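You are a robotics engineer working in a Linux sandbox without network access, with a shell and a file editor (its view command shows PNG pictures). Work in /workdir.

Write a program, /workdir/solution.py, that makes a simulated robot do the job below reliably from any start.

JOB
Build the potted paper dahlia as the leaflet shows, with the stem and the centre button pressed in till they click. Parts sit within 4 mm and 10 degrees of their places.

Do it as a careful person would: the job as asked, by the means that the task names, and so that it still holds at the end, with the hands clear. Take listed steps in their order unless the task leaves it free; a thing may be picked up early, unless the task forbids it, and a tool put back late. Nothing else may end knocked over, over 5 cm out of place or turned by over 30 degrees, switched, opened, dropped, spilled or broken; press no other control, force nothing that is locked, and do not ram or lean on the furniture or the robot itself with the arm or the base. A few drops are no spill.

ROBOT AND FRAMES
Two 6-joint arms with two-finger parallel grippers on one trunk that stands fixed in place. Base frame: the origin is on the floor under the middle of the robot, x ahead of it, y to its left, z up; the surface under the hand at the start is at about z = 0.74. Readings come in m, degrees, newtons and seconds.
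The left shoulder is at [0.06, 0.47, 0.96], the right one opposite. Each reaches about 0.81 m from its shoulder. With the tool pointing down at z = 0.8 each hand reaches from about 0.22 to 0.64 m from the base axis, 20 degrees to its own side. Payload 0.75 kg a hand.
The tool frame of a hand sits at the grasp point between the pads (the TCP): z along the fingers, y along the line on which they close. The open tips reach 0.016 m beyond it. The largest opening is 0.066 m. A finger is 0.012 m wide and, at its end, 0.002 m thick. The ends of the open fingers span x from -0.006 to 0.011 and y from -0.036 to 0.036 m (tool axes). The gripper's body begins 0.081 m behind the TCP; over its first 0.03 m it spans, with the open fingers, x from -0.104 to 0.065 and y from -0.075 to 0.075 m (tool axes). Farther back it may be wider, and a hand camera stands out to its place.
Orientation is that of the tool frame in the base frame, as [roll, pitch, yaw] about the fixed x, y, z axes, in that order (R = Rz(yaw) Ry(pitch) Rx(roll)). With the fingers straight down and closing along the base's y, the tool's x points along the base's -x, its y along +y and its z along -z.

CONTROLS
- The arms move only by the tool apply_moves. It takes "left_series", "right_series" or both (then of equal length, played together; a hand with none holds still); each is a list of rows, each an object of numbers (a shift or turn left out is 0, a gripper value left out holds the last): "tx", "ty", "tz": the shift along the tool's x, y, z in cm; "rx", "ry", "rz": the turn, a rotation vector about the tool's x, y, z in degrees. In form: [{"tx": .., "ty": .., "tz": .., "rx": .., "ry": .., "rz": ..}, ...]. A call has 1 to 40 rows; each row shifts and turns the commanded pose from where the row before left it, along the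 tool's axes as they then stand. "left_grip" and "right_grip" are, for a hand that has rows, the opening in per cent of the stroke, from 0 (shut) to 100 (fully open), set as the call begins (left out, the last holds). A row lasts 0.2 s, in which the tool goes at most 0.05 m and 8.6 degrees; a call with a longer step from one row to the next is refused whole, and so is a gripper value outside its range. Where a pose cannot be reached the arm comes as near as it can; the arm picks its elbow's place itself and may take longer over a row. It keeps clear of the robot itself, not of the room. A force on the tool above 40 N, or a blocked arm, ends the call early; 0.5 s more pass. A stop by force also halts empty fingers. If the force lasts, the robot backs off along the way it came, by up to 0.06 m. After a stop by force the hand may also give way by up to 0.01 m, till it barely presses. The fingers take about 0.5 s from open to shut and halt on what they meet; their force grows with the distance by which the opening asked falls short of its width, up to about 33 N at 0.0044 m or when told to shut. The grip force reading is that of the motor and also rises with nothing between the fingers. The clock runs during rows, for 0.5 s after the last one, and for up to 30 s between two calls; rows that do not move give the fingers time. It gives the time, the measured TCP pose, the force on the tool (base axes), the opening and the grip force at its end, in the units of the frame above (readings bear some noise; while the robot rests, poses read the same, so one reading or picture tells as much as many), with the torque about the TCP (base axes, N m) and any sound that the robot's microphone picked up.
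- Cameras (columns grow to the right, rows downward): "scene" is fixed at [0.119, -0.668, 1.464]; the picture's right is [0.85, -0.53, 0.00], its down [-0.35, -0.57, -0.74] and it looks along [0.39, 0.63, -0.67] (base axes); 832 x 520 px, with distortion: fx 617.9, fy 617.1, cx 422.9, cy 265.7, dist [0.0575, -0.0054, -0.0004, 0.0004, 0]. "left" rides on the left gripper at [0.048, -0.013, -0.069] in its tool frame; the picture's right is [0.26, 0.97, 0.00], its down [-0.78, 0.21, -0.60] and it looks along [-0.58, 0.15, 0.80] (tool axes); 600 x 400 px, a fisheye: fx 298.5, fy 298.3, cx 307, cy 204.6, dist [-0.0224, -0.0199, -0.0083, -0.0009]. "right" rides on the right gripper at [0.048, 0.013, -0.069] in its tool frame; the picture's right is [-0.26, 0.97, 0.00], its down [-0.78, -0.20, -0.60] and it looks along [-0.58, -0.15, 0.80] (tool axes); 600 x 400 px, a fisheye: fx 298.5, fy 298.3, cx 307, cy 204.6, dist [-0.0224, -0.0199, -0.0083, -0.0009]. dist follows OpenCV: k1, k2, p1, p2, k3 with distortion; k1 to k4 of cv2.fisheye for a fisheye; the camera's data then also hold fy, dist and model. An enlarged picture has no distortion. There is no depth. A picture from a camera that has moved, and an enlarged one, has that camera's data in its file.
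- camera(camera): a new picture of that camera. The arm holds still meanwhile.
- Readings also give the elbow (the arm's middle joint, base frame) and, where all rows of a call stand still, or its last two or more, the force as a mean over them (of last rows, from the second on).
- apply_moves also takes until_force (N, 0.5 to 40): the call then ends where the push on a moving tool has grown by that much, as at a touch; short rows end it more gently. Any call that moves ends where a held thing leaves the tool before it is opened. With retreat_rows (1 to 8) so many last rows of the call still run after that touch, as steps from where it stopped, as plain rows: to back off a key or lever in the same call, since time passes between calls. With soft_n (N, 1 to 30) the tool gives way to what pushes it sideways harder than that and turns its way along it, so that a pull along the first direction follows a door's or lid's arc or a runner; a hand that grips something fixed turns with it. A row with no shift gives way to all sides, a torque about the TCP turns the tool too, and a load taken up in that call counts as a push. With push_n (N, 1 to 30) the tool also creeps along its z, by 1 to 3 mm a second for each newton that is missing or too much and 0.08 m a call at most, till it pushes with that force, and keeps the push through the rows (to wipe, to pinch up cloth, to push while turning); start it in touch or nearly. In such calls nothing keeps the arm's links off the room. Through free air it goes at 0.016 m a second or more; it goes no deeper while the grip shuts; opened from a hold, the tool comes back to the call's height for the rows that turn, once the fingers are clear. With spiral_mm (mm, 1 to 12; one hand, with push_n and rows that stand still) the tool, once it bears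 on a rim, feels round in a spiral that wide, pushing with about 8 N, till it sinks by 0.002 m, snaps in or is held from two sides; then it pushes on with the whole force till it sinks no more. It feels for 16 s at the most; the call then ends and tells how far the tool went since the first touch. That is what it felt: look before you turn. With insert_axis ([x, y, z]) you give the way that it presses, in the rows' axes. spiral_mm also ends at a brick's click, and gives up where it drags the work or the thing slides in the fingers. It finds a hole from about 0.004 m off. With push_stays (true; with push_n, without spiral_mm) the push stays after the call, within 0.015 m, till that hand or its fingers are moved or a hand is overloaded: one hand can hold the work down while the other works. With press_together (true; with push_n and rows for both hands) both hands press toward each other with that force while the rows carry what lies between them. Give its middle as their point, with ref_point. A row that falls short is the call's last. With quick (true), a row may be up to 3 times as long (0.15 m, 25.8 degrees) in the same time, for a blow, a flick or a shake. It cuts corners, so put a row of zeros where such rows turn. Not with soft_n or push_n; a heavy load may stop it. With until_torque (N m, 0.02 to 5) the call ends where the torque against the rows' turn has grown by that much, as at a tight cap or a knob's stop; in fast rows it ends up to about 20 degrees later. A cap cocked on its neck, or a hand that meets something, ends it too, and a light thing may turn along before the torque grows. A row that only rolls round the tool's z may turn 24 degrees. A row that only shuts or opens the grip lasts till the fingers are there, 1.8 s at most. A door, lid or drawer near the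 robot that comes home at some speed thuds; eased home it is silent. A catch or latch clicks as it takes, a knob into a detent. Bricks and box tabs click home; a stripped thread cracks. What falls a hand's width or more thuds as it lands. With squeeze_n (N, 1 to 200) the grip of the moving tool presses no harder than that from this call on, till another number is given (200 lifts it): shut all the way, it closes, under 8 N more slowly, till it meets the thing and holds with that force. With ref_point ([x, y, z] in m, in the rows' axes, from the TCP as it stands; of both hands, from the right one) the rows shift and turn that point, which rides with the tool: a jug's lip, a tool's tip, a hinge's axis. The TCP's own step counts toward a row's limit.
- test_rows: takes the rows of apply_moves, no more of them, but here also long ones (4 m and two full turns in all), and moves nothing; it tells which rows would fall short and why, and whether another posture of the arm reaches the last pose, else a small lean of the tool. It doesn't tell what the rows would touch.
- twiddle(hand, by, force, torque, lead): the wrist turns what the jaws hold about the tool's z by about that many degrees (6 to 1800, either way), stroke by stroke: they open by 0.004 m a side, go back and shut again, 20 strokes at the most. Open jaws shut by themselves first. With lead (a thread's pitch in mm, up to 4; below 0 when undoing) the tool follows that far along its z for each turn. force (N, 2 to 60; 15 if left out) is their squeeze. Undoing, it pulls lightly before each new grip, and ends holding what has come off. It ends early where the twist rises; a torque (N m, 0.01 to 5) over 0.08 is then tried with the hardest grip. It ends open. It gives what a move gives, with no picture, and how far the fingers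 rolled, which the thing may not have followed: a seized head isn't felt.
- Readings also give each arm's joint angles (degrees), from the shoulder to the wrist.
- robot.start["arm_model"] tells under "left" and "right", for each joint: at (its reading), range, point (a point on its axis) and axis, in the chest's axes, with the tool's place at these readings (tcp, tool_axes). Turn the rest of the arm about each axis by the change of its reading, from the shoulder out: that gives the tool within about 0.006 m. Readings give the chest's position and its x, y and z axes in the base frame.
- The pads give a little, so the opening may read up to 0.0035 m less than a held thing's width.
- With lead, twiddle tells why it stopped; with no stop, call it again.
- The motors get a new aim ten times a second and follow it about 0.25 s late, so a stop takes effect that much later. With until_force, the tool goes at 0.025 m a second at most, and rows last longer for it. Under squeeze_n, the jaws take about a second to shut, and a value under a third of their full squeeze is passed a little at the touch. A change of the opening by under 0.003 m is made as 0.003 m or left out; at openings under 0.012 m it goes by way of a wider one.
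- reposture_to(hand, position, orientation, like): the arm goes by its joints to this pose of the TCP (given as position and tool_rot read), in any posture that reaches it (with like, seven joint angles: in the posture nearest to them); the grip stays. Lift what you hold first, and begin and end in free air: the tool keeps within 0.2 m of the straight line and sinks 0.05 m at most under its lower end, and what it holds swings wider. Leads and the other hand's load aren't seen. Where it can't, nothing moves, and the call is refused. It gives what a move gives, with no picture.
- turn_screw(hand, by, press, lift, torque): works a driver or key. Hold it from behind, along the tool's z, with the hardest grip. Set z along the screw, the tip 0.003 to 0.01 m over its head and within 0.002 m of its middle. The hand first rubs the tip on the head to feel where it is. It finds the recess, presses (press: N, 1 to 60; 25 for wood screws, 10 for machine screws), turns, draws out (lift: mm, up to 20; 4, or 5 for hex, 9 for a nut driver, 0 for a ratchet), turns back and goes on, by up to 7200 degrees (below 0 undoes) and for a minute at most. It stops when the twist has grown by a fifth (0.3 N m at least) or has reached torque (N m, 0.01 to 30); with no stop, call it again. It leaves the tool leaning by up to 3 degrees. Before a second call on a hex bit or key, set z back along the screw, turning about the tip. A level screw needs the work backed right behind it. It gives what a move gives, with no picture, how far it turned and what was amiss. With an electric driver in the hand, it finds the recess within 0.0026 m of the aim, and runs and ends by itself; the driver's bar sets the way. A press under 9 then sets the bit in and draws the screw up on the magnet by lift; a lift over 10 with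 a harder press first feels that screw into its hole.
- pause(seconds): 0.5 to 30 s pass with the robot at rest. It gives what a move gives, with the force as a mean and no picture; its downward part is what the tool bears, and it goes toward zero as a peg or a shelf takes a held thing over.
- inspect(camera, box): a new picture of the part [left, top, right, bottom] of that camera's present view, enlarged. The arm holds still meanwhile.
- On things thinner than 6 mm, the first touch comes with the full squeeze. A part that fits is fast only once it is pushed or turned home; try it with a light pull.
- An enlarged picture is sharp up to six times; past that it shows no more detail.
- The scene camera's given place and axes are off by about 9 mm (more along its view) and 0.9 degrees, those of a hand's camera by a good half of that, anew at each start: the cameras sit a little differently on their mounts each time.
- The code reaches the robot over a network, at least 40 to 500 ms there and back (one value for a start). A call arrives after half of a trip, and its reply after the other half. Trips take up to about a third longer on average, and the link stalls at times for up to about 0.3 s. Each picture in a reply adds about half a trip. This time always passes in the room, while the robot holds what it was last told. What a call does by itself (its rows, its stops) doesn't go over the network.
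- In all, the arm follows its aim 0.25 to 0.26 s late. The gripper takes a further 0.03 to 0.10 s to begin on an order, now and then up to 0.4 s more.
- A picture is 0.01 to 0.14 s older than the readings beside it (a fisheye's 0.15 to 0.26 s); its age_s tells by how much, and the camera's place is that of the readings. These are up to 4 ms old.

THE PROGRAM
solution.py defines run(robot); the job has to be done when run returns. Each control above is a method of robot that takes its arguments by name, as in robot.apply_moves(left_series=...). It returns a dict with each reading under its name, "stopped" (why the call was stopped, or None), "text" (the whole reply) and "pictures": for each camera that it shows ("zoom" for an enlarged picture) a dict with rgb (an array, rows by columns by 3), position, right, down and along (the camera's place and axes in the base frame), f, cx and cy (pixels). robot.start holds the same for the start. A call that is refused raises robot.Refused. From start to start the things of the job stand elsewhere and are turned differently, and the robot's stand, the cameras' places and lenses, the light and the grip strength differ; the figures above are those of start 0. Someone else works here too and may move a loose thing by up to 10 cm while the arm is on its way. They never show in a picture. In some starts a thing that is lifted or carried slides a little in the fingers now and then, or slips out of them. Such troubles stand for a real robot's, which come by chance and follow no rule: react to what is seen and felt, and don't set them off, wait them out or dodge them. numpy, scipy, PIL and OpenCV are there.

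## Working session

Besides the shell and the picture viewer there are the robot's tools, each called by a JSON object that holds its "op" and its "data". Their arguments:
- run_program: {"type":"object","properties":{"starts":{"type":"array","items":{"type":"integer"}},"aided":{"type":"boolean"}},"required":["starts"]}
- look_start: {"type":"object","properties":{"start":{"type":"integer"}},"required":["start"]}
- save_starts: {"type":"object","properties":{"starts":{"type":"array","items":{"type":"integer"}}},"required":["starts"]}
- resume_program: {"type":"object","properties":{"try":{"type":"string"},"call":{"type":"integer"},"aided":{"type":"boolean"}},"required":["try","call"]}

Start 0 reads:
time: 0.0
left_position: [0.3317, 0.1219, 1.0494]
left_tool_rot: [179.2, -0.6, 179.8]
left_ft_force: [0.0, 0.7, 1.0]
left_moment: [0.0, 0.01, 0.03]
left_finger_gap: 0.0659
left_grasp_force: 0.0
left_joint angles: [52.1, 17.2, 0.0, 68.9, 0.0, 94.8, 51.8]
left_elbow: [0.15, 0.3549, 1.229]
right_position: [0.2587, -0.1275, 1.0882]
right_tool_rot: [-179.4, -0.4, -179.9]
right_ft_force: [0.1, -0.2, 0.5]
right_moment: [-0.01, 0.02, 0.0]
right_finger_gap: 0.0659
right_grasp_force: 0.1
right_joint angles: [59.9, 8.1, 0.0, 74.4, 0.0, 98.2, 59.7]
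right_elbow: [0.1109, -0.3831, 1.249]
chest position: [-0.0, 0.0, 0.9601]
chest axes: [[1.0, 0.0, 0.0], [0.0, 1.0, 0.0], [0.0, 0.0, 1.0]]
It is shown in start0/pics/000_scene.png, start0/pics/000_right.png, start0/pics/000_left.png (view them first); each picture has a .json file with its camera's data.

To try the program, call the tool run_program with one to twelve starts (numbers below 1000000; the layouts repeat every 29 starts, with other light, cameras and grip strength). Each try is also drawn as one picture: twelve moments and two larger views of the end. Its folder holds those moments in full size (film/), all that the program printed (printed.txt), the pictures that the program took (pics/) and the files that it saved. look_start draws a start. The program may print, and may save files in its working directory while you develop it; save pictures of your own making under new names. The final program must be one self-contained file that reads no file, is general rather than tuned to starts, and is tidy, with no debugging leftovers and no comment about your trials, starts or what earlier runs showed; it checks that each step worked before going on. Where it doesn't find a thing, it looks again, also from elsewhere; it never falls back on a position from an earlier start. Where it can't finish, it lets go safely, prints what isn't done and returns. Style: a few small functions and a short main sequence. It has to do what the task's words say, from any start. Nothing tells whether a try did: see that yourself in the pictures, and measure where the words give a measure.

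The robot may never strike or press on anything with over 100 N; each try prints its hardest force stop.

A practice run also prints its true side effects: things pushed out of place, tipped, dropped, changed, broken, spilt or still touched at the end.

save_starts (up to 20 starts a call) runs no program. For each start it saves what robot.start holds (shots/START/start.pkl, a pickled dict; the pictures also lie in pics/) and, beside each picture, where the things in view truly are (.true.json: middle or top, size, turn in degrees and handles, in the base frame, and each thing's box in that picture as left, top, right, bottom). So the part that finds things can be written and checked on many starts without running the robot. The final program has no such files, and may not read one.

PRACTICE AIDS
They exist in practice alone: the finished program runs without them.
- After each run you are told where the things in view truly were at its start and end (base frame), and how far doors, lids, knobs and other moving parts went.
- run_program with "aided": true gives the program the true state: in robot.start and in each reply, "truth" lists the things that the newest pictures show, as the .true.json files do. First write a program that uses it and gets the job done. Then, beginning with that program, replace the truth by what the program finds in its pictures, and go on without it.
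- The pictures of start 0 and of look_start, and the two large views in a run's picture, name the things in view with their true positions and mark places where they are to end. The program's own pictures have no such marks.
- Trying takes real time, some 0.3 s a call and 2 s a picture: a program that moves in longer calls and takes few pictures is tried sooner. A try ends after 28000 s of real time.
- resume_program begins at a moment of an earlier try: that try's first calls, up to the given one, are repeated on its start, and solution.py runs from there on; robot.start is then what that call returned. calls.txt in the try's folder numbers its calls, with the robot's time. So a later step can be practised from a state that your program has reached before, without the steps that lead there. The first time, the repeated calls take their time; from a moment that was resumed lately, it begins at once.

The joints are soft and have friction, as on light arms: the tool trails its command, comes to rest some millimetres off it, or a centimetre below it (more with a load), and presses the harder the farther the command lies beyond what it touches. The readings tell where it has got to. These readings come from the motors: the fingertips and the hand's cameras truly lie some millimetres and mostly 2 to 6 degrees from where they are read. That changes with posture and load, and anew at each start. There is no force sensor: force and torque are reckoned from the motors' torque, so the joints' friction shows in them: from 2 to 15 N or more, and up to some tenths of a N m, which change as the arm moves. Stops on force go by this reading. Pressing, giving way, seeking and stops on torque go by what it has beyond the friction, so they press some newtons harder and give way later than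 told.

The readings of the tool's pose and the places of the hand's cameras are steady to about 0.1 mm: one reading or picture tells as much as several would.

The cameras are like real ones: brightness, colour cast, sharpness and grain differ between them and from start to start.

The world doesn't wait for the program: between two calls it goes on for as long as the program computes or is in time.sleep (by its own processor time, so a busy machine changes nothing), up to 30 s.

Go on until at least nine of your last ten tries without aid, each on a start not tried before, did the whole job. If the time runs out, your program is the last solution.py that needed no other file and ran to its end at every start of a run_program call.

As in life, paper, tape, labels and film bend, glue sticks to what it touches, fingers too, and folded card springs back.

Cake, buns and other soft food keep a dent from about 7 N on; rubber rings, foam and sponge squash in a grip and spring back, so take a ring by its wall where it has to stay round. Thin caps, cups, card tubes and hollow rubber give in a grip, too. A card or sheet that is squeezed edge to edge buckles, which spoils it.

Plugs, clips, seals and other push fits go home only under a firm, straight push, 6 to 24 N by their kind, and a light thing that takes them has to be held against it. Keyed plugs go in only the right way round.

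```bash
cd /workdir; ls -laR . | head -50; cat start0/pics/*.json; nproc; free -g; python3 -V
```

```text
.:
total 16
drwxr-xr-x  4 agent agent 4096 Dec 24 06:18 .
drwxr-xr-x 22 root  root  4096 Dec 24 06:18 ..
drwxr-xr-x  2 agent agent 4096 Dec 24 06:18 pics
drwxr-xr-x  3 agent agent 4096 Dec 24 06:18 start0

./pics:
total 8
drwxr-xr-x 2 agent agent 4096 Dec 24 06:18 .
drwxr-xr-x 4 agent agent 4096 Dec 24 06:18 ..

./start0:
total 12
drwxr-xr-x 3 agent agent 4096 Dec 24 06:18 .
drwxr-xr-x 4 agent agent 4096 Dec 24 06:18 ..
drwxr-xr-x 2 agent agent 4096 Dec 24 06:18 pics

./start0/pics:
total 1392
drwxr-xr-x 2 agent agent   4096 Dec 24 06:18 .
drwxr-xr-x 3 agent agent   4096 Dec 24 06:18 ..
-rw-r--r-- 1 agent agent    274 Jan  1  1970 000_left.json
-rw-r--r-- 1 agent agent 358058 Jan  1  1970 000_left.png
-rw-r--r-- 1 agent agent    279 Jan  1  1970 000_right.json
-rw-r--r-- 1 agent agent 353238 Jan  1  1970 000_right.png
-rw-r--r-- 1 agent agent    274 Jan  1  1970 000_scene.json
-rw-r--r-- 1 agent agent 684504 Jan  1  1970 000_scene.png
{"position": [0.285, 0.1075, 1.1193], "right": [-0.2508, 0.9679, 0.015], "down": [0.7815, 0.1933, 0.5932], "along": [0.5712, 0.1605, -0.805], "f": 298.5, "cx": 307.0, "cy": 204.6, "fy": 298.3, "dist": [-0.0224, -0.0199, -0.0083, -0.0009], "model": "fisheye", "age_s": 0.195}{"position": [0.2111, -0.1144, 1.1579], "right": [0.2546, 0.967, -0.0116], "down": [0.7789, -0.1978, 0.5951], "along": [0.5732, -0.1606, -0.8036], "f": 298.5, "cx": 307.0, "cy": 204.6, "fy": 298.3, "dist": [-0.0224, -0.0199, -0.0083, -0.0009], "model": "fisheye", "age_s": 0.242}{"position": [0.119, -0.668, 1.464], "right": [0.8497, -0.5273, 0.0], "down": [-0.3541, -0.5706, -0.741], "along": [0.3907, 0.6296, -0.6715], "f": 617.9, "cx": 422.9, "cy": 265.7, "fy": 617.1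, "dist": [0.0575, -0.0054, -0.0004, 0.0004, 0], "model": "radial", "age_s": 0.066}2
               total        used        free      shared  buff/cache   available
Mem:               3           0           3           0           0           3
Swap:              0           0           0
Python 3.13.15
```

View /workdir/start0/pics/000_scene.png

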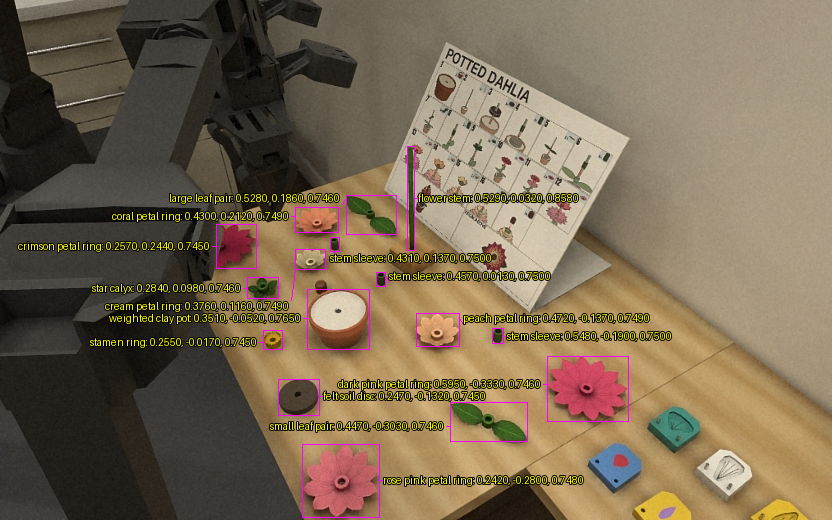

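View /workdir/start0/pics/000_right.png

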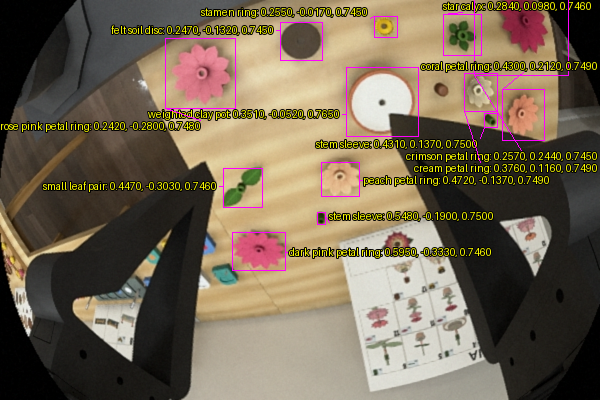

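View /workdir/start0/pics/000_left.png

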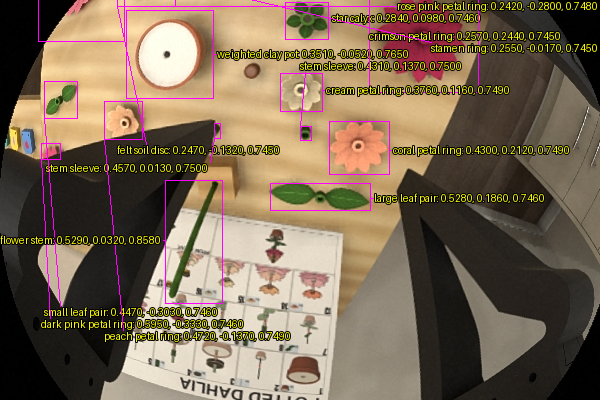

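{"op": "save_starts", "data": {"starts": [0,1,2,3,4,5,6,7,8,9,10,11,12,13,14,15,16,17,18,19]}}

```text
shots/0: start.pkl, pics/000_scene.true.json, pics/000_right.true.json, pics/000_left.true.json
shots/1: start.pkl, pics/000_scene.true.json, pics/000_right.true.json, pics/000_left.true.json
shots/2: start.pkl, pics/000_scene.true.json, pics/000_right.true.json, pics/000_left.true.json
shots/3: start.pkl, pics/000_scene.true.json, pics/000_right.true.json, pics/000_left.true.json
shots/4: start.pkl, pics/000_scene.true.json, pics/000_right.true.json, pics/000_left.true.json
shots/5: start.pkl, pics/000_scene.true.json, pics/000_right.true.json, pics/000_left.true.json
shots/6: start.pkl, pics/000_scene.true.json, pics/000_right.true.json, pics/000_left.true.json
shots/7: start.pkl, pics/000_scene.true.json, pics/000_right.true.json, pics/000_left.true.json
shots/8: start.pkl, pics/000_scene.true.json, pics/000_right.true.json, pics/000_left.true.json
shots/9: start.pkl, pics/000_scene.true.json, pics/000_right.true.json, pics/000_left.true.json
shots/10: start.pkl, pics/000_scene.true.json, pics/000_right.true.json, pics/000_left.true.json
shots/11: start.pkl, pics/000_scene.true.json, pics/000_right.true.json, pics/000_left.true.json
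shots/12: start.pkl, pics/000_scene.true.json, pics/000_right.true.json, pics/000_left.true.json
shots/13: start.pkl, pics/000_scene.true.json, pics/000_right.true.json, pics/000_left.true.json
shots/14: start.pkl, pics/000_scene.true.json, pics/000_right.true.json, pics/000_left.true.json
shots/15: start.pkl, pics/000_scene.true.json, pics/000_right.true.json, pics/000_left.true.json
shots/16: start.pkl, pics/000_scene.true.json, pics/000_right.true.json, pics/000_left.true.json
shots/17: start.pkl, pics/000_scene.true.json, pics/000_right.true.json, pics/000_left.true.json
shots/18: start.pkl, pics/000_scene.true.json, pics/000_right.true.json, pics/000_left.true.json
shots/19: start.pkl, pics/000_scene.true.json, pics/000_right.true.json, pics/000_left.true.json
```

```bash
cd /workdir; ls -R shots | head -40; ls pics | head; python3 -c "import cv2,numpy,scipy,PIL;print(cv2.__version__,numpy.__version__,scipy.__version__,PIL.__version__)"; pip list 2>/dev/null
```

```text
shots:
0
1
10
11
12
13
14
15
16
17
18
19
2
3
4
5
6
7
8
9

shots/0:
pics
start.pkl

shots/0/pics:
000_left.json
000_left.png
000_left.true.json
000_right.json
000_right.png
000_right.true.json
000_scene.json
000_scene.png
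000_scene.true.json

shots/1:
pics
start.pkl
4.12.0 2.3.5 1.16.1 12.3.0
```

```bash
cd /workdir; cat shots/0/pics/000_scene.true.json; echo; python3 -c "
import pickle
s=pickle.load(open('shots/0/start.pkl','rb'))
for k,v in s.items():
    if k=='pictures':
        for c,p in v.items(): print(c,{a:(b if a!='rgb' else b.shape) for a,b in p.items()})
    else: print(k,':',v)
"
```

```text
{"time_s": 0.0, "things": [{"name": "weighted clay pot", "centre": [0.351, -0.052, 0.765], "size": [0.088, 0.088, 0.05], "yaw": -2.0, "tilt": 0, "foot_top_z": [0.74, 0.79], "box": [307, 289, 369, 349]}, {"name": "felt soil disc", "centre": [0.247, -0.132, 0.745], "size": [0.054, 0.054, 0.011], "yaw": 86.0, "tilt": 0, "foot_top_z": [0.74, 0.751], "box": [278, 379, 319, 415]}, {"name": "stem sleeve", "centre": [0.457, 0.013, 0.75], "size": [0.014, 0.014, 0.02], "yaw": -96.0, "tilt": 0, "foot_top_z": [0.74, 0.76], "box": [376, 272, 385, 286]}, {"name": "large leaf pair", "centre": [0.528, 0.186, 0.746], "size": [0.156, 0.04, 0.012], "yaw": 98.0, "tilt": 0, "foot_top_z": [0.74, 0.752], "box": [346, 195, 396, 234]}, {"name": "stem sleeve", "centre": [0.548, -0.19, 0.75], "size": [0.014, 0.014, 0.02], "yaw": 26.0, "tilt": 0, "foot_top_z": [0.74, 0.76], "box": [492, 328, 503, 343]}, {"name": "small leaf pair", "centre": [0.447, -0.303, 0.746], "size": [0.112, 0.03, 0.012], "yaw": -60.0, "tilt": 0, "foot_top_z": [0.74, 0.752], "box": [450, 402, 527, 441]}, {"name": "stem sleeve", "centre": [0.431, 0.137, 0.75], "size": [0.014, 0.014, 0.02], "yaw": 134.0, "tilt": 0, "foot_top_z": [0.74, 0.76], "box": [330, 237, 339, 251]}, {"name": "star calyx", "centre": [0.284, 0.098, 0.746], "size": [0.047, 0.05, 0.012], "yaw": -65.0, "tilt": 0, "foot_top_z": [0.74, 0.752], "box": [247, 277, 278, 298]}, {"name":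 "crimson petal ring", "centre": [0.257, 0.244, 0.745], "size": [0.126, 0.126, 0.01], "yaw": 74.0, "tilt": 0, "foot_top_z": [0.74, 0.75], "box": [216, 224, 256, 268]}, {"name": "dark pink petal ring", "centre": [0.595, -0.333, 0.746], "size": [0.11, 0.11, 0.013], "yaw": -95.0, "tilt": 0, "foot_top_z": [0.74, 0.753], "box": [547, 356, 628, 421]}, {"name": "rose pink petal ring", "centre": [0.242, -0.28, 0.748], "size": [0.094, 0.09, 0.016], "yaw": -51.0, "tilt": 0, "foot_top_z": [0.74, 0.756], "box": [302, 444, 379, 517]}, {"name": "coral petal ring", "centre": [0.43, 0.212, 0.749], "size": [0.08, 0.076, 0.018], "yaw": -1.0, "tilt": 0, "foot_top_z": [0.74, 0.758], "box": [295, 207, 338, 232]}, {"name": "peach petal ring", "centre": [0.472, -0.137, 0.749], "size": [0.066, 0.066, 0.019], "yaw": 12.0, "tilt": 0, "foot_top_z": [0.74, 0.759], "box": [416, 313, 459, 346]}, {"name": "cream petal ring", "centre": [0.376, 0.116, 0.749], "size": [0.052, 0.052, 0.019], "yaw": -10.0, "tilt": 0, "foot_top_z": [0.74, 0.759], "box": [295, 249, 325, 269]}, {"name": "stamen ring", "centre": [0.255, -0.017, 0.745], "size": [0.023, 0.023, 0.01], "yaw": -139.0, "tilt": 0, "foot_top_z": [0.74, 0.75], "box": [263, 330, 282, 349]}, {"name": "flower stem", "centre": [0.529, 0.032, 0.858], "size": [0.008, 0.008, 0.221], "yaw": 12.0, "tilt": 2, "foot_top_z": [0.748, 0.969], "box": [407, 146, 414, 250]}]}
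stopped : None
text : time: 0.0
left_position: [0.3317, 0.1219, 1.0494]
left_tool_rot: [179.2, -0.6, 179.8]
left_ft_force: [0.0, 0.7, 1.0]
left_moment: [0.0, 0.01, 0.03]
left_finger_gap: 0.0659
left_grasp_force: 0.0
left_joint angles: [52.1, 17.2, 0.0, 68.9, 0.0, 94.8, 51.8]
left_elbow: [0.15, 0.3549, 1.229]
right_position: [0.2587, -0.1275, 1.0882]
right_tool_rot: [-179.4, -0.4, -179.9]
right_ft_force: [0.1, -0.2, 0.5]
right_moment: [-0.01, 0.02, 0.0]
right_finger_gap: 0.0659
right_grasp_force: 0.1
right_joint angles: [59.9, 8.1, 0.0, 74.4, 0.0, 98.2, 59.7]
right_elbow: [0.1109, -0.3831, 1.249]
chest position: [-0.0, 0.0, 0.9601]
chest axes: [[1.0, 0.0, 0.0], [0.0, 1.0, 0.0], [0.0, 0.0, 1.0]]
time : 0.0
left_position : [0.3317, 0.1219, 1.0494]
left_tool_rot : [179.2, -0.6, 179.8]
left_ft_force : [0.0, 0.7, 1.0]
left_moment : [0.0, 0.01, 0.03]
left_finger_gap : 0.0659
left_grasp_force : 0.0
left_joint angles : [52.1, 17.2, 0.0, 68.9, 0.0, 94.8, 51.8]
left_elbow : [0.15, 0.3549, 1.229]
right_position : [0.2587, -0.1275, 1.0882]
right_tool_rot : [-179.4, -0.4, -179.9]
right_ft_force : [0.1, -0.2, 0.5]
right_moment : [-0.01, 0.02, 0.0]
right_finger_gap : 0.0659
right_grasp_force : 0.1
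right_joint angles : [59.9, 8.1, 0.0, 74.4, 0.0, 98.2, 59.7]
right_elbow : [0.1109, -0.3831, 1.249]
chest position : [-0.0, 0.0, 0.9601]
chest axes : [[1.0, 0.0, 0.0], [0.0, 1.0, 0.0], [0.0, 0.0, 1.0]]
scene {'position': array([ 0.119, -0.668,  1.464]), 'right': array([ 0.8497, -0.5273,  0.    ]), 'down': array([-0.3541, -0.5706, -0.741 ]), 'along': array([ 0.3907,  0.6296, -0.6715]), 'f': 617.9, 'cx': 422.9, 'cy': 265.7, 'fy': 617.1, 'dist': array([ 0.0575, -0.0054, -0.0004,  0.0004,  0.    ]), 'model': 'radial', 'age_s': 0.066, 'rgb': (520, 832, 3)}
right {'position': array([ 0.2111, -0.1144,  1.1579]), 'right': array([ 0.2546,  0.967 , -0.0116]), 'down': array([ 0.7789, -0.1978,  0.5951]), 'along': array([ 0.5732, -0.1606, -0.8036]), 'f': 298.5, 'cx': 307.0, 'cy': 204.6, 'fy': 298.3, 'dist': array([-0.0224, -0.0199, -0.0083, -0.0009]), 'model': 'fisheye', 'age_s': 0.242, 'rgb': (400, 600, 3)}
left {'position': array([0.285 , 0.1075, 1.1193]), 'right': array([-0.2508,  0.9679,  0.015 ]), 'down': array([0.7815, 0.1933, 0.5932]), 'along': array([ 0.5712,  0.1605, -0.805 ]), 'f': 298.5, 'cx': 307.0, 'cy': 204.6, 'fy': 298.3, 'dist': array([-0.0224, -0.0199, -0.0083, -0.0009]), 'model': 'fisheye', 'age_s': 0.195, 'rgb': (400, 600, 3)}
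arm_model : {'left': {'at': [52.05, 17.21, 0.0, 68.93, 0.0, 94.83, 51.78], 'range': [[-175.0, 175.0], [-104.0, 70.0], [0.0, 0.0], [2.0, 178.0], [-175.0, 175.0], [-105.0, 126.0], [-175.0, 175.0]], 'point': [[0.06, 0.47, -0.0481], [0.06, 0.47, 0.0], [0.06, 0.47, 0.0], [0.1496, 0.3551, 0.2689], [0.2723, 0.1978, 0.2824], [0.3336, 0.1191, 0.2891], [0.3325, 0.1205, 0.1844]], 'axis': [[0.0, 0.0, -1.0], [0.7886, 0.6149, 0.0], [0.0, 0.0, 0.0], [0.7886, 0.6149, 0.0], [-0.6135, 0.7868, -0.0673], [0.7886, 0.6149, 0.0], [0.0104, -0.0134, 0.9999]], 'slides': [False, False, False, False, False, False, False], 'tcp': [0.3316, 0.1218, 0.0894], 'tool_axes': [[-0.9999, 0.0039, 0.0097], [0.004, 0.9999, 0.0133], [-0.0096, 0.0134, -0.9999]]}, 'right': {'at': [59.87, 8.05, 0.0, 74.45, 0.04, 98.24, 59.68], 'range': [[-175.0, 175.0], [-104.0, 70.0], [0.0, 0.0], [2.0, 178.0], [-175.0, 175.0], [-105.0, 126.0], [-175.0, 175.0]], 'point': [[0.06, -0.47, -0.048], [0.06, -0.47, 0.0], [0.06, -0.47, 0.0], [0.1107, -0.3827, 0.2887], [0.2102, -0.2112, 0.3148], [0.26, -0.1254, 0.3278], [0.2593, -0.1265, 0.2231]], 'axis': [[0.0, 0.0, 1.0], [-0.8649, 0.502, 0.0], [0.0, 0.0, 0.0], [-0.8649, 0.502, 0.0], [0.4977, 0.8575, 0.1305], [-0.8649, 0.5019, 0.0007], [-0.0071, -0.0108, -0.9999]], 'slides': [False, False, False, False, False, False, False], 'tcp': [0.2587, -0.1276, 0.1281], 'tool_axes': [[-1.0, -0.0025, 0.0063], [-0.0026, 0.9999, -0.0108], [-0.0063, -0.0108, -0.9999]]}}
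```

View /workdir/shots/0/pics/000_scene.png

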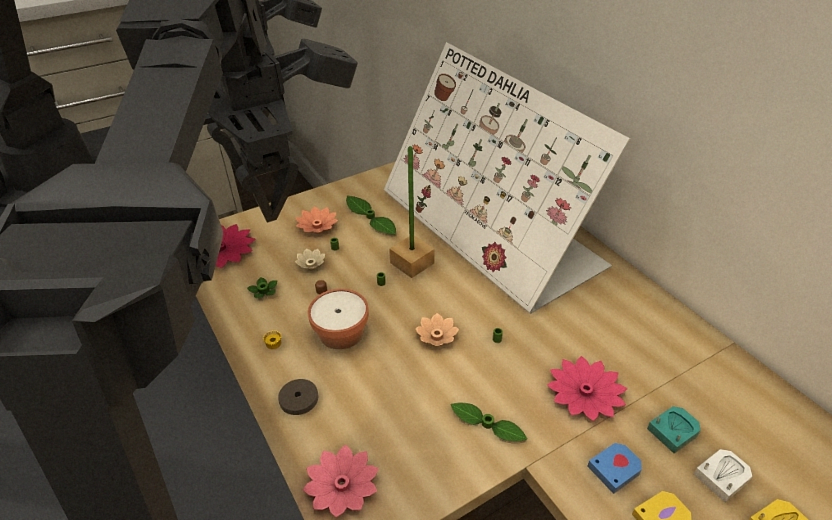

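```bash
cd /workdir; cat > solution.py <<'EOF'
import numpy as np, pickle
from PIL import Image
def run(robot):
    boxes={'all':[380,35,640,315],
    'a':[425,55,520,145],'b':[490,90,625,200],'c':[395,100,490,200],'d':[455,135,585,250],'e':[385,165,560,305],
    'pot':[295,270,385,355],'stem':[370,135,450,290],'p1':[235,195,345,305],'p2':[255,320,335,420],'p3':[405,300,515,355],'p4':[440,345,635,450],'p5':[295,435,390,519]}
    for k,b in boxes.items():
        r=robot.inspect(camera='scene',box=b)
        z=r['pictures']['zoom']
        print(k,{a:(v if a!='rgb' else v.shape) for a,v in z.items()}, r['text'])
        Image.fromarray(z['rgb']).save(f'z_{k}.png')
    print(robot.start.keys())
    print(robot.start.get('truth'))
EOF
```

```text
(no output)
```

{"op": "run_program", "data": {"starts": [0], "aided": true}}

```text
start 0: the program ran to its end; ended at 7 s after 13 calls; force stops 0; side effects: none; picture: runs/002_start0/film.png
truly, at the start (base frame, m): weighted clay pot middle [0.351, -0.052, 0.765], turned -2.0 degrees; felt soil disc middle [0.247, -0.132, 0.745], turned 86.0 degrees; stem sleeve middle [0.457, 0.013, 0.75], turned -96.0 degrees; large leaf pair middle [0.528, 0.186, 0.746], turned 98.0 degrees; stem sleeve middle [0.548, -0.19, 0.75], turned 26.0 degrees; small leaf pair middle [0.447, -0.303, 0.746], turned -60.0 degrees; stem sleeve middle [0.431, 0.137, 0.75], turned 134.0 degrees; star calyx middle [0.284, 0.098, 0.746], turned -65.0 degrees; crimson petal ring middle [0.257, 0.244, 0.745], turned 74.0 degrees; dark pink petal ring middle [0.595, -0.333, 0.746], turned -95.0 degrees; rose pink petal ring middle [0.242, -0.28, 0.748], turned -51.0 degrees; coral petal ring middle [0.43, 0.212, 0.749],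 turned -1.0 degrees; peach petal ring middle [0.472, -0.137, 0.749], turned 12.0 degrees; cream petal ring middle [0.376, 0.116, 0.749], turned -10.0 degrees; stamen ring middle [0.255, -0.017, 0.745], turned -139.0 degrees; flower stem middle [0.529, 0.032, 0.858], turned 12.0 degrees
truly, at the end (base frame, m): weighted clay pot middle [0.351, -0.052, 0.765], turned -2.0 degrees; felt soil disc middle [0.247, -0.132, 0.745], turned 86.0 degrees; stem sleeve middle [0.457, 0.013, 0.75], turned -96.0 degrees; large leaf pair middle [0.528, 0.186, 0.746], turned 98.0 degrees; stem sleeve middle [0.548, -0.19, 0.75], turned 26.0 degrees; small leaf pair middle [0.447, -0.303, 0.746], turned -60.0 degrees; stem sleeve middle [0.431, 0.137, 0.75], turned 134.0 degrees; star calyx middle [0.284, 0.098, 0.746], turned -65.0 degrees; crimson petal ring middle [0.257, 0.244, 0.745], turned 74.0 degrees; dark pink petal ring middle [0.595, -0.333, 0.746], turned -95.0 degrees; rose pink petal ring middle [0.242, -0.28, 0.748], turned -51.0 degrees; coral petal ring middle [0.43, 0.212, 0.749], turned -1.0 degrees; peach petal ring middle [0.472, -0.137, 0.749], turned 12.0 degrees; cream petal ring middle [0.376, 0.116, 0.749], turned -10.0 degrees; stamen ring middle [0.255, -0.017, 0.745], turned -139.0 degrees; flower stem middle [0.529, 0.032, 0.858], turned 12.0 degrees
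right_ft_force', 'right_moment', 'right_finger_gap', 'right_grasp_force', 'right_joint angles', 'right_elbow', 'chest position', 'chest axes', 'truth', 'pictures', 'arm_model'])
[{'name': 'weighted clay pot', 'centre': [0.351, -0.052, 0.765], 'size': [0.088, 0.088, 0.05], 'yaw': -2.0, 'tilt': 0, 'foot_top_z': [0.74, 0.79]}, {'name': 'felt soil disc', 'centre': [0.247, -0.132, 0.745], 'size': [0.054, 0.054, 0.011], 'yaw': 86.0, 'tilt': 0, 'foot_top_z': [0.74, 0.751]}, {'name': 'stem sleeve', 'centre': [0.457, 0.013, 0.75], 'size': [0.014, 0.014, 0.02], 'yaw': -96.0, 'tilt': 0, 'foot_top_z': [0.74, 0.76]}, {'name': 'large leaf pair', 'centre': [0.528, 0.186, 0.746], 'size': [0.156, 0.04, 0.012], 'yaw': 98.0, 'tilt': 0, 'foot_top_z': [0.74, 0.752]}, {'name': 'stem sleeve', 'centre': [0.548, -0.19, 0.75], 'size': [0.014, 0.014, 0.02], 'yaw': 26.0, 'tilt': 0, 'foot_top_z': [0.74, 0.76]}, {'name': 'small leaf pair', 'centre': [0.447, -0.303, 0.746], 'size': [0.112, 0.03, 0.012], 'yaw': -60.0, 'tilt': 0, 'foot_top_z': [0.74, 0.752]}, {'name': 'stem sleeve', 'centre': [0.431, 0.137, 0.75], 'size': [0.014, 0.014, 0.02], 'yaw': 134.0, 'tilt': 0, 'foot_top_z': [0.74, 0.76]}, {'name': 'star calyx', 'centre': [0.284, 0.098, 0.746], 'size': [0.047, 0.05, 0.012], 'yaw': -65.0, 'tilt': 0, 'foot_top_z': [0.74, 0.752]}, {'name': 'crimson petal ring', 'centre': [0.257, 0.244, 0.745], 'size': [0.126, 0.126, 0.01], 'yaw': 74.0, 'tilt': 0, 'foot_top_z': [0.74, 0.75]}, {'name': 'dark pink petal ring', 'centre': [0.595, -0.333, 0.746], 'size': [0.11, 0.11, 0.013], 'yaw': -95.0, 'tilt': 0, 'foot_top_z': [0.74, 0.753]}, {'name': 'rose pink petal ring', 'centre': [0.242, -0.28, 0.748], 'size': [0.094, 0.09, 0.016], 'yaw': -51.0, 'tilt': 0, 'foot_top_z': [0.74, 0.756]}, {'name': 'coral petal ring',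 'centre': [0.43, 0.212, 0.749], 'size': [0.08, 0.076, 0.018], 'yaw': -1.0, 'tilt': 0, 'foot_top_z': [0.74, 0.758]}, {'name': 'peach petal ring', 'centre': [0.472, -0.137, 0.749], 'size': [0.066, 0.066, 0.019], 'yaw': 12.0, 'tilt': 0, 'foot_top_z': [0.74, 0.759]}, {'name': 'cream petal ring', 'centre': [0.376, 0.116, 0.749], 'size': [0.052, 0.052, 0.019], 'yaw': -10.0, 'tilt': 0, 'foot_top_z': [0.74, 0.759]}, {'name': 'stamen ring', 'centre': [0.255, -0.017, 0.745], 'size': [0.023, 0.023, 0.01], 'yaw': -139.0, 'tilt': 0, 'foot_top_z': [0.74, 0.75]}, {'name': 'flower stem', 'centre': [0.529, 0.032, 0.858], 'size': [0.008, 0.008, 0.221], 'yaw': 12.0, 'tilt': 2, 'foot_top_z': [0.748, 0.969]}]
```

```bash
cd /workdir; ls -R runs | head -80; head -c 2500 runs/002_start0/printed.txt; cat runs/002_start0/calls.txt
```

```text
runs:
002_start0

runs/002_start0:
calls.txt
film
film.png
pics
printed.txt
solution.py
z_a.png
z_all.png
z_b.png
z_c.png
z_d.png
z_e.png
z_p1.png
z_p2.png
z_p3.png
z_p4.png
z_p5.png
z_pot.png
z_stem.png

runs/002_start0/film:
00_0s.png
01_0s.png
02_0s.png
03_5s.png
04_5s.png
05_5s.png
06_5s.png
07_5s.png
08_5s.png
09_7s.png
10_7s.png
11_7s.png

runs/002_start0/pics:
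000_left.json
000_left.png
000_right.json
000_right.png
000_scene.json
000_scene.png
001_zoom.json
001_zoom.png
002_zoom.json
002_zoom.png
003_zoom.json
003_zoom.png
004_zoom.json
004_zoom.png
005_zoom.json
005_zoom.png
006_zoom.json
006_zoom.png
007_zoom.json
007_zoom.png
008_zoom.json
008_zoom.png
009_zoom.json
009_zoom.png
010_zoom.json
010_zoom.png
011_zoom.json
011_zoom.png
013_zoom.json
013_zoom.png
014_zoom.json
014_zoom.png
all {'position': array([ 0.119, -0.668,  1.464]), 'right': array([ 0.8497, -0.5273,  0.    ]), 'down': array([-0.3541, -0.5706, -0.741 ]), 'along': array([ 0.3907,  0.6296, -0.6715]), 'f': 1150.2, 'cx': 255.3, 'cy': 426.4, 'age_s': 0.063, 'rgb': (518, 832, 3)} 1.86 times; it has an f, cx and cy of its own
a {'position': array([ 0.119, -0.668,  1.464]), 'right': array([ 0.8497, -0.5273,  0.    ]), 'down': array([-0.3541, -0.5706, -0.741 ]), 'along': array([ 0.3907,  0.6296, -0.6715]), 'f': 3595.4, 'cx': 128.6, 'cy': 1218.9, 'age_s': 0.116, 'rgb': (518, 832, 3)} 5.82 times; it has an f, cx and cy of its own
b {'position': array([ 0.119, -0.668,  1.464]), 'right': array([ 0.8497, -0.5273,  0.    ]), 'down': array([-0.3541, -0.5706, -0.741 ]), 'along': array([ 0.3907,  0.6296, -0.6715]), 'f': 2922.4, 'cx': -216.3, 'cy': 827.2, 'age_s': 0.1, 'rgb': (518, 832, 3)} 4.73 times; it has an f, cx and cy of its own
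c {'position': array([ 0.119, -0.668,  1.464]), 'right': array([ 0.8497, -0.5273,  0.    ]), 'down': array([-0.3541, -0.5706, -0.741 ]), 'along': array([ 0.3907,  0.6296, -0.6715]), 'f': 3220.2, 'cx': 313.9, 'cy': 860.8, 'age_s': 0.057, 'rgb': (518, 832, 3)} 5.21 times; it has an f, cx and cy of its own
d {'position': array([ 0.119, -0.668,  1.464]), 'right': array([ 0.8497, -0.5273,  0.    ]), 'down': array([-0.3541, -0.5706, -0.741 ]), 'along': array([ 0.3907,  0.6296, -0.6715]), 'f': 2789.3, 'cx': -20.6, 'cy': 588.8, 'age_s': 0.054, 'rgb': (518, 832, 3)} 4.51 times; it has an f, cx and cy of its own
e {'position': array([ 0.119, -0.668,  1.464]), 'right': array([ 0.8497, -0.5273,  0.    ]), 'down': array([-0.3541, -0.5706, -0.741 ]), 'along': array([ 0.3907,  0.6296, -0.6715]), 'f': 2289.0, 'cx': 233.0, 'cy': 372.6, 'age_s': 0.097, 'rgb': (518, 832, 3)} 3.70 times; it has an f, cx and cy of its own
pot {'position': array([ 0.119, -0.668,  1.464]), 'right': array([ 0.8497, -0.5273,  0.    ]), 'down': array([-0.3541, -0.5706, -0.741 ]), 'along': array([ 0.3907,  0.6296, -0.6715]), 'f': 3768.2, 'cx': 920.4, 'cy': -26.5, 'age_s': 0.104, 'rgb': (518, 832, 3)} 6.10 times; it has an f, cx and cy of its own
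stem {'position': array([ 0.119, -0.668,  1.464]), 'right': array([ 0.8497, -0.5273,  0.    ]), 'down': array([-0.3541, -0.5706, -0.741 ]), 'along': array([ 0.3907,  0.6296, -0.6715]), 'f': 2068.0, 'cx': 459.1, 'cy': 436.8, 'age_s': 0.101, 'rgb': (518, 832, 3)} 3.35 times; it has an f, cx and cy of its own
p1 {'position': array([ 0.119, -0.668,  1.464]), 'rig1 0.1 s inspect
2 0.7 s inspect
3 1.1 s inspect
4 1.6 s inspect
5 2.1 s inspect
6 2.6 s inspect
7 3.2 s inspect
8 3.7 s inspect
9 4.2 s inspect
10 4.7 s inspect
11 5.3 s inspect
12 5.9 s inspect
13 6.5 s inspect
```

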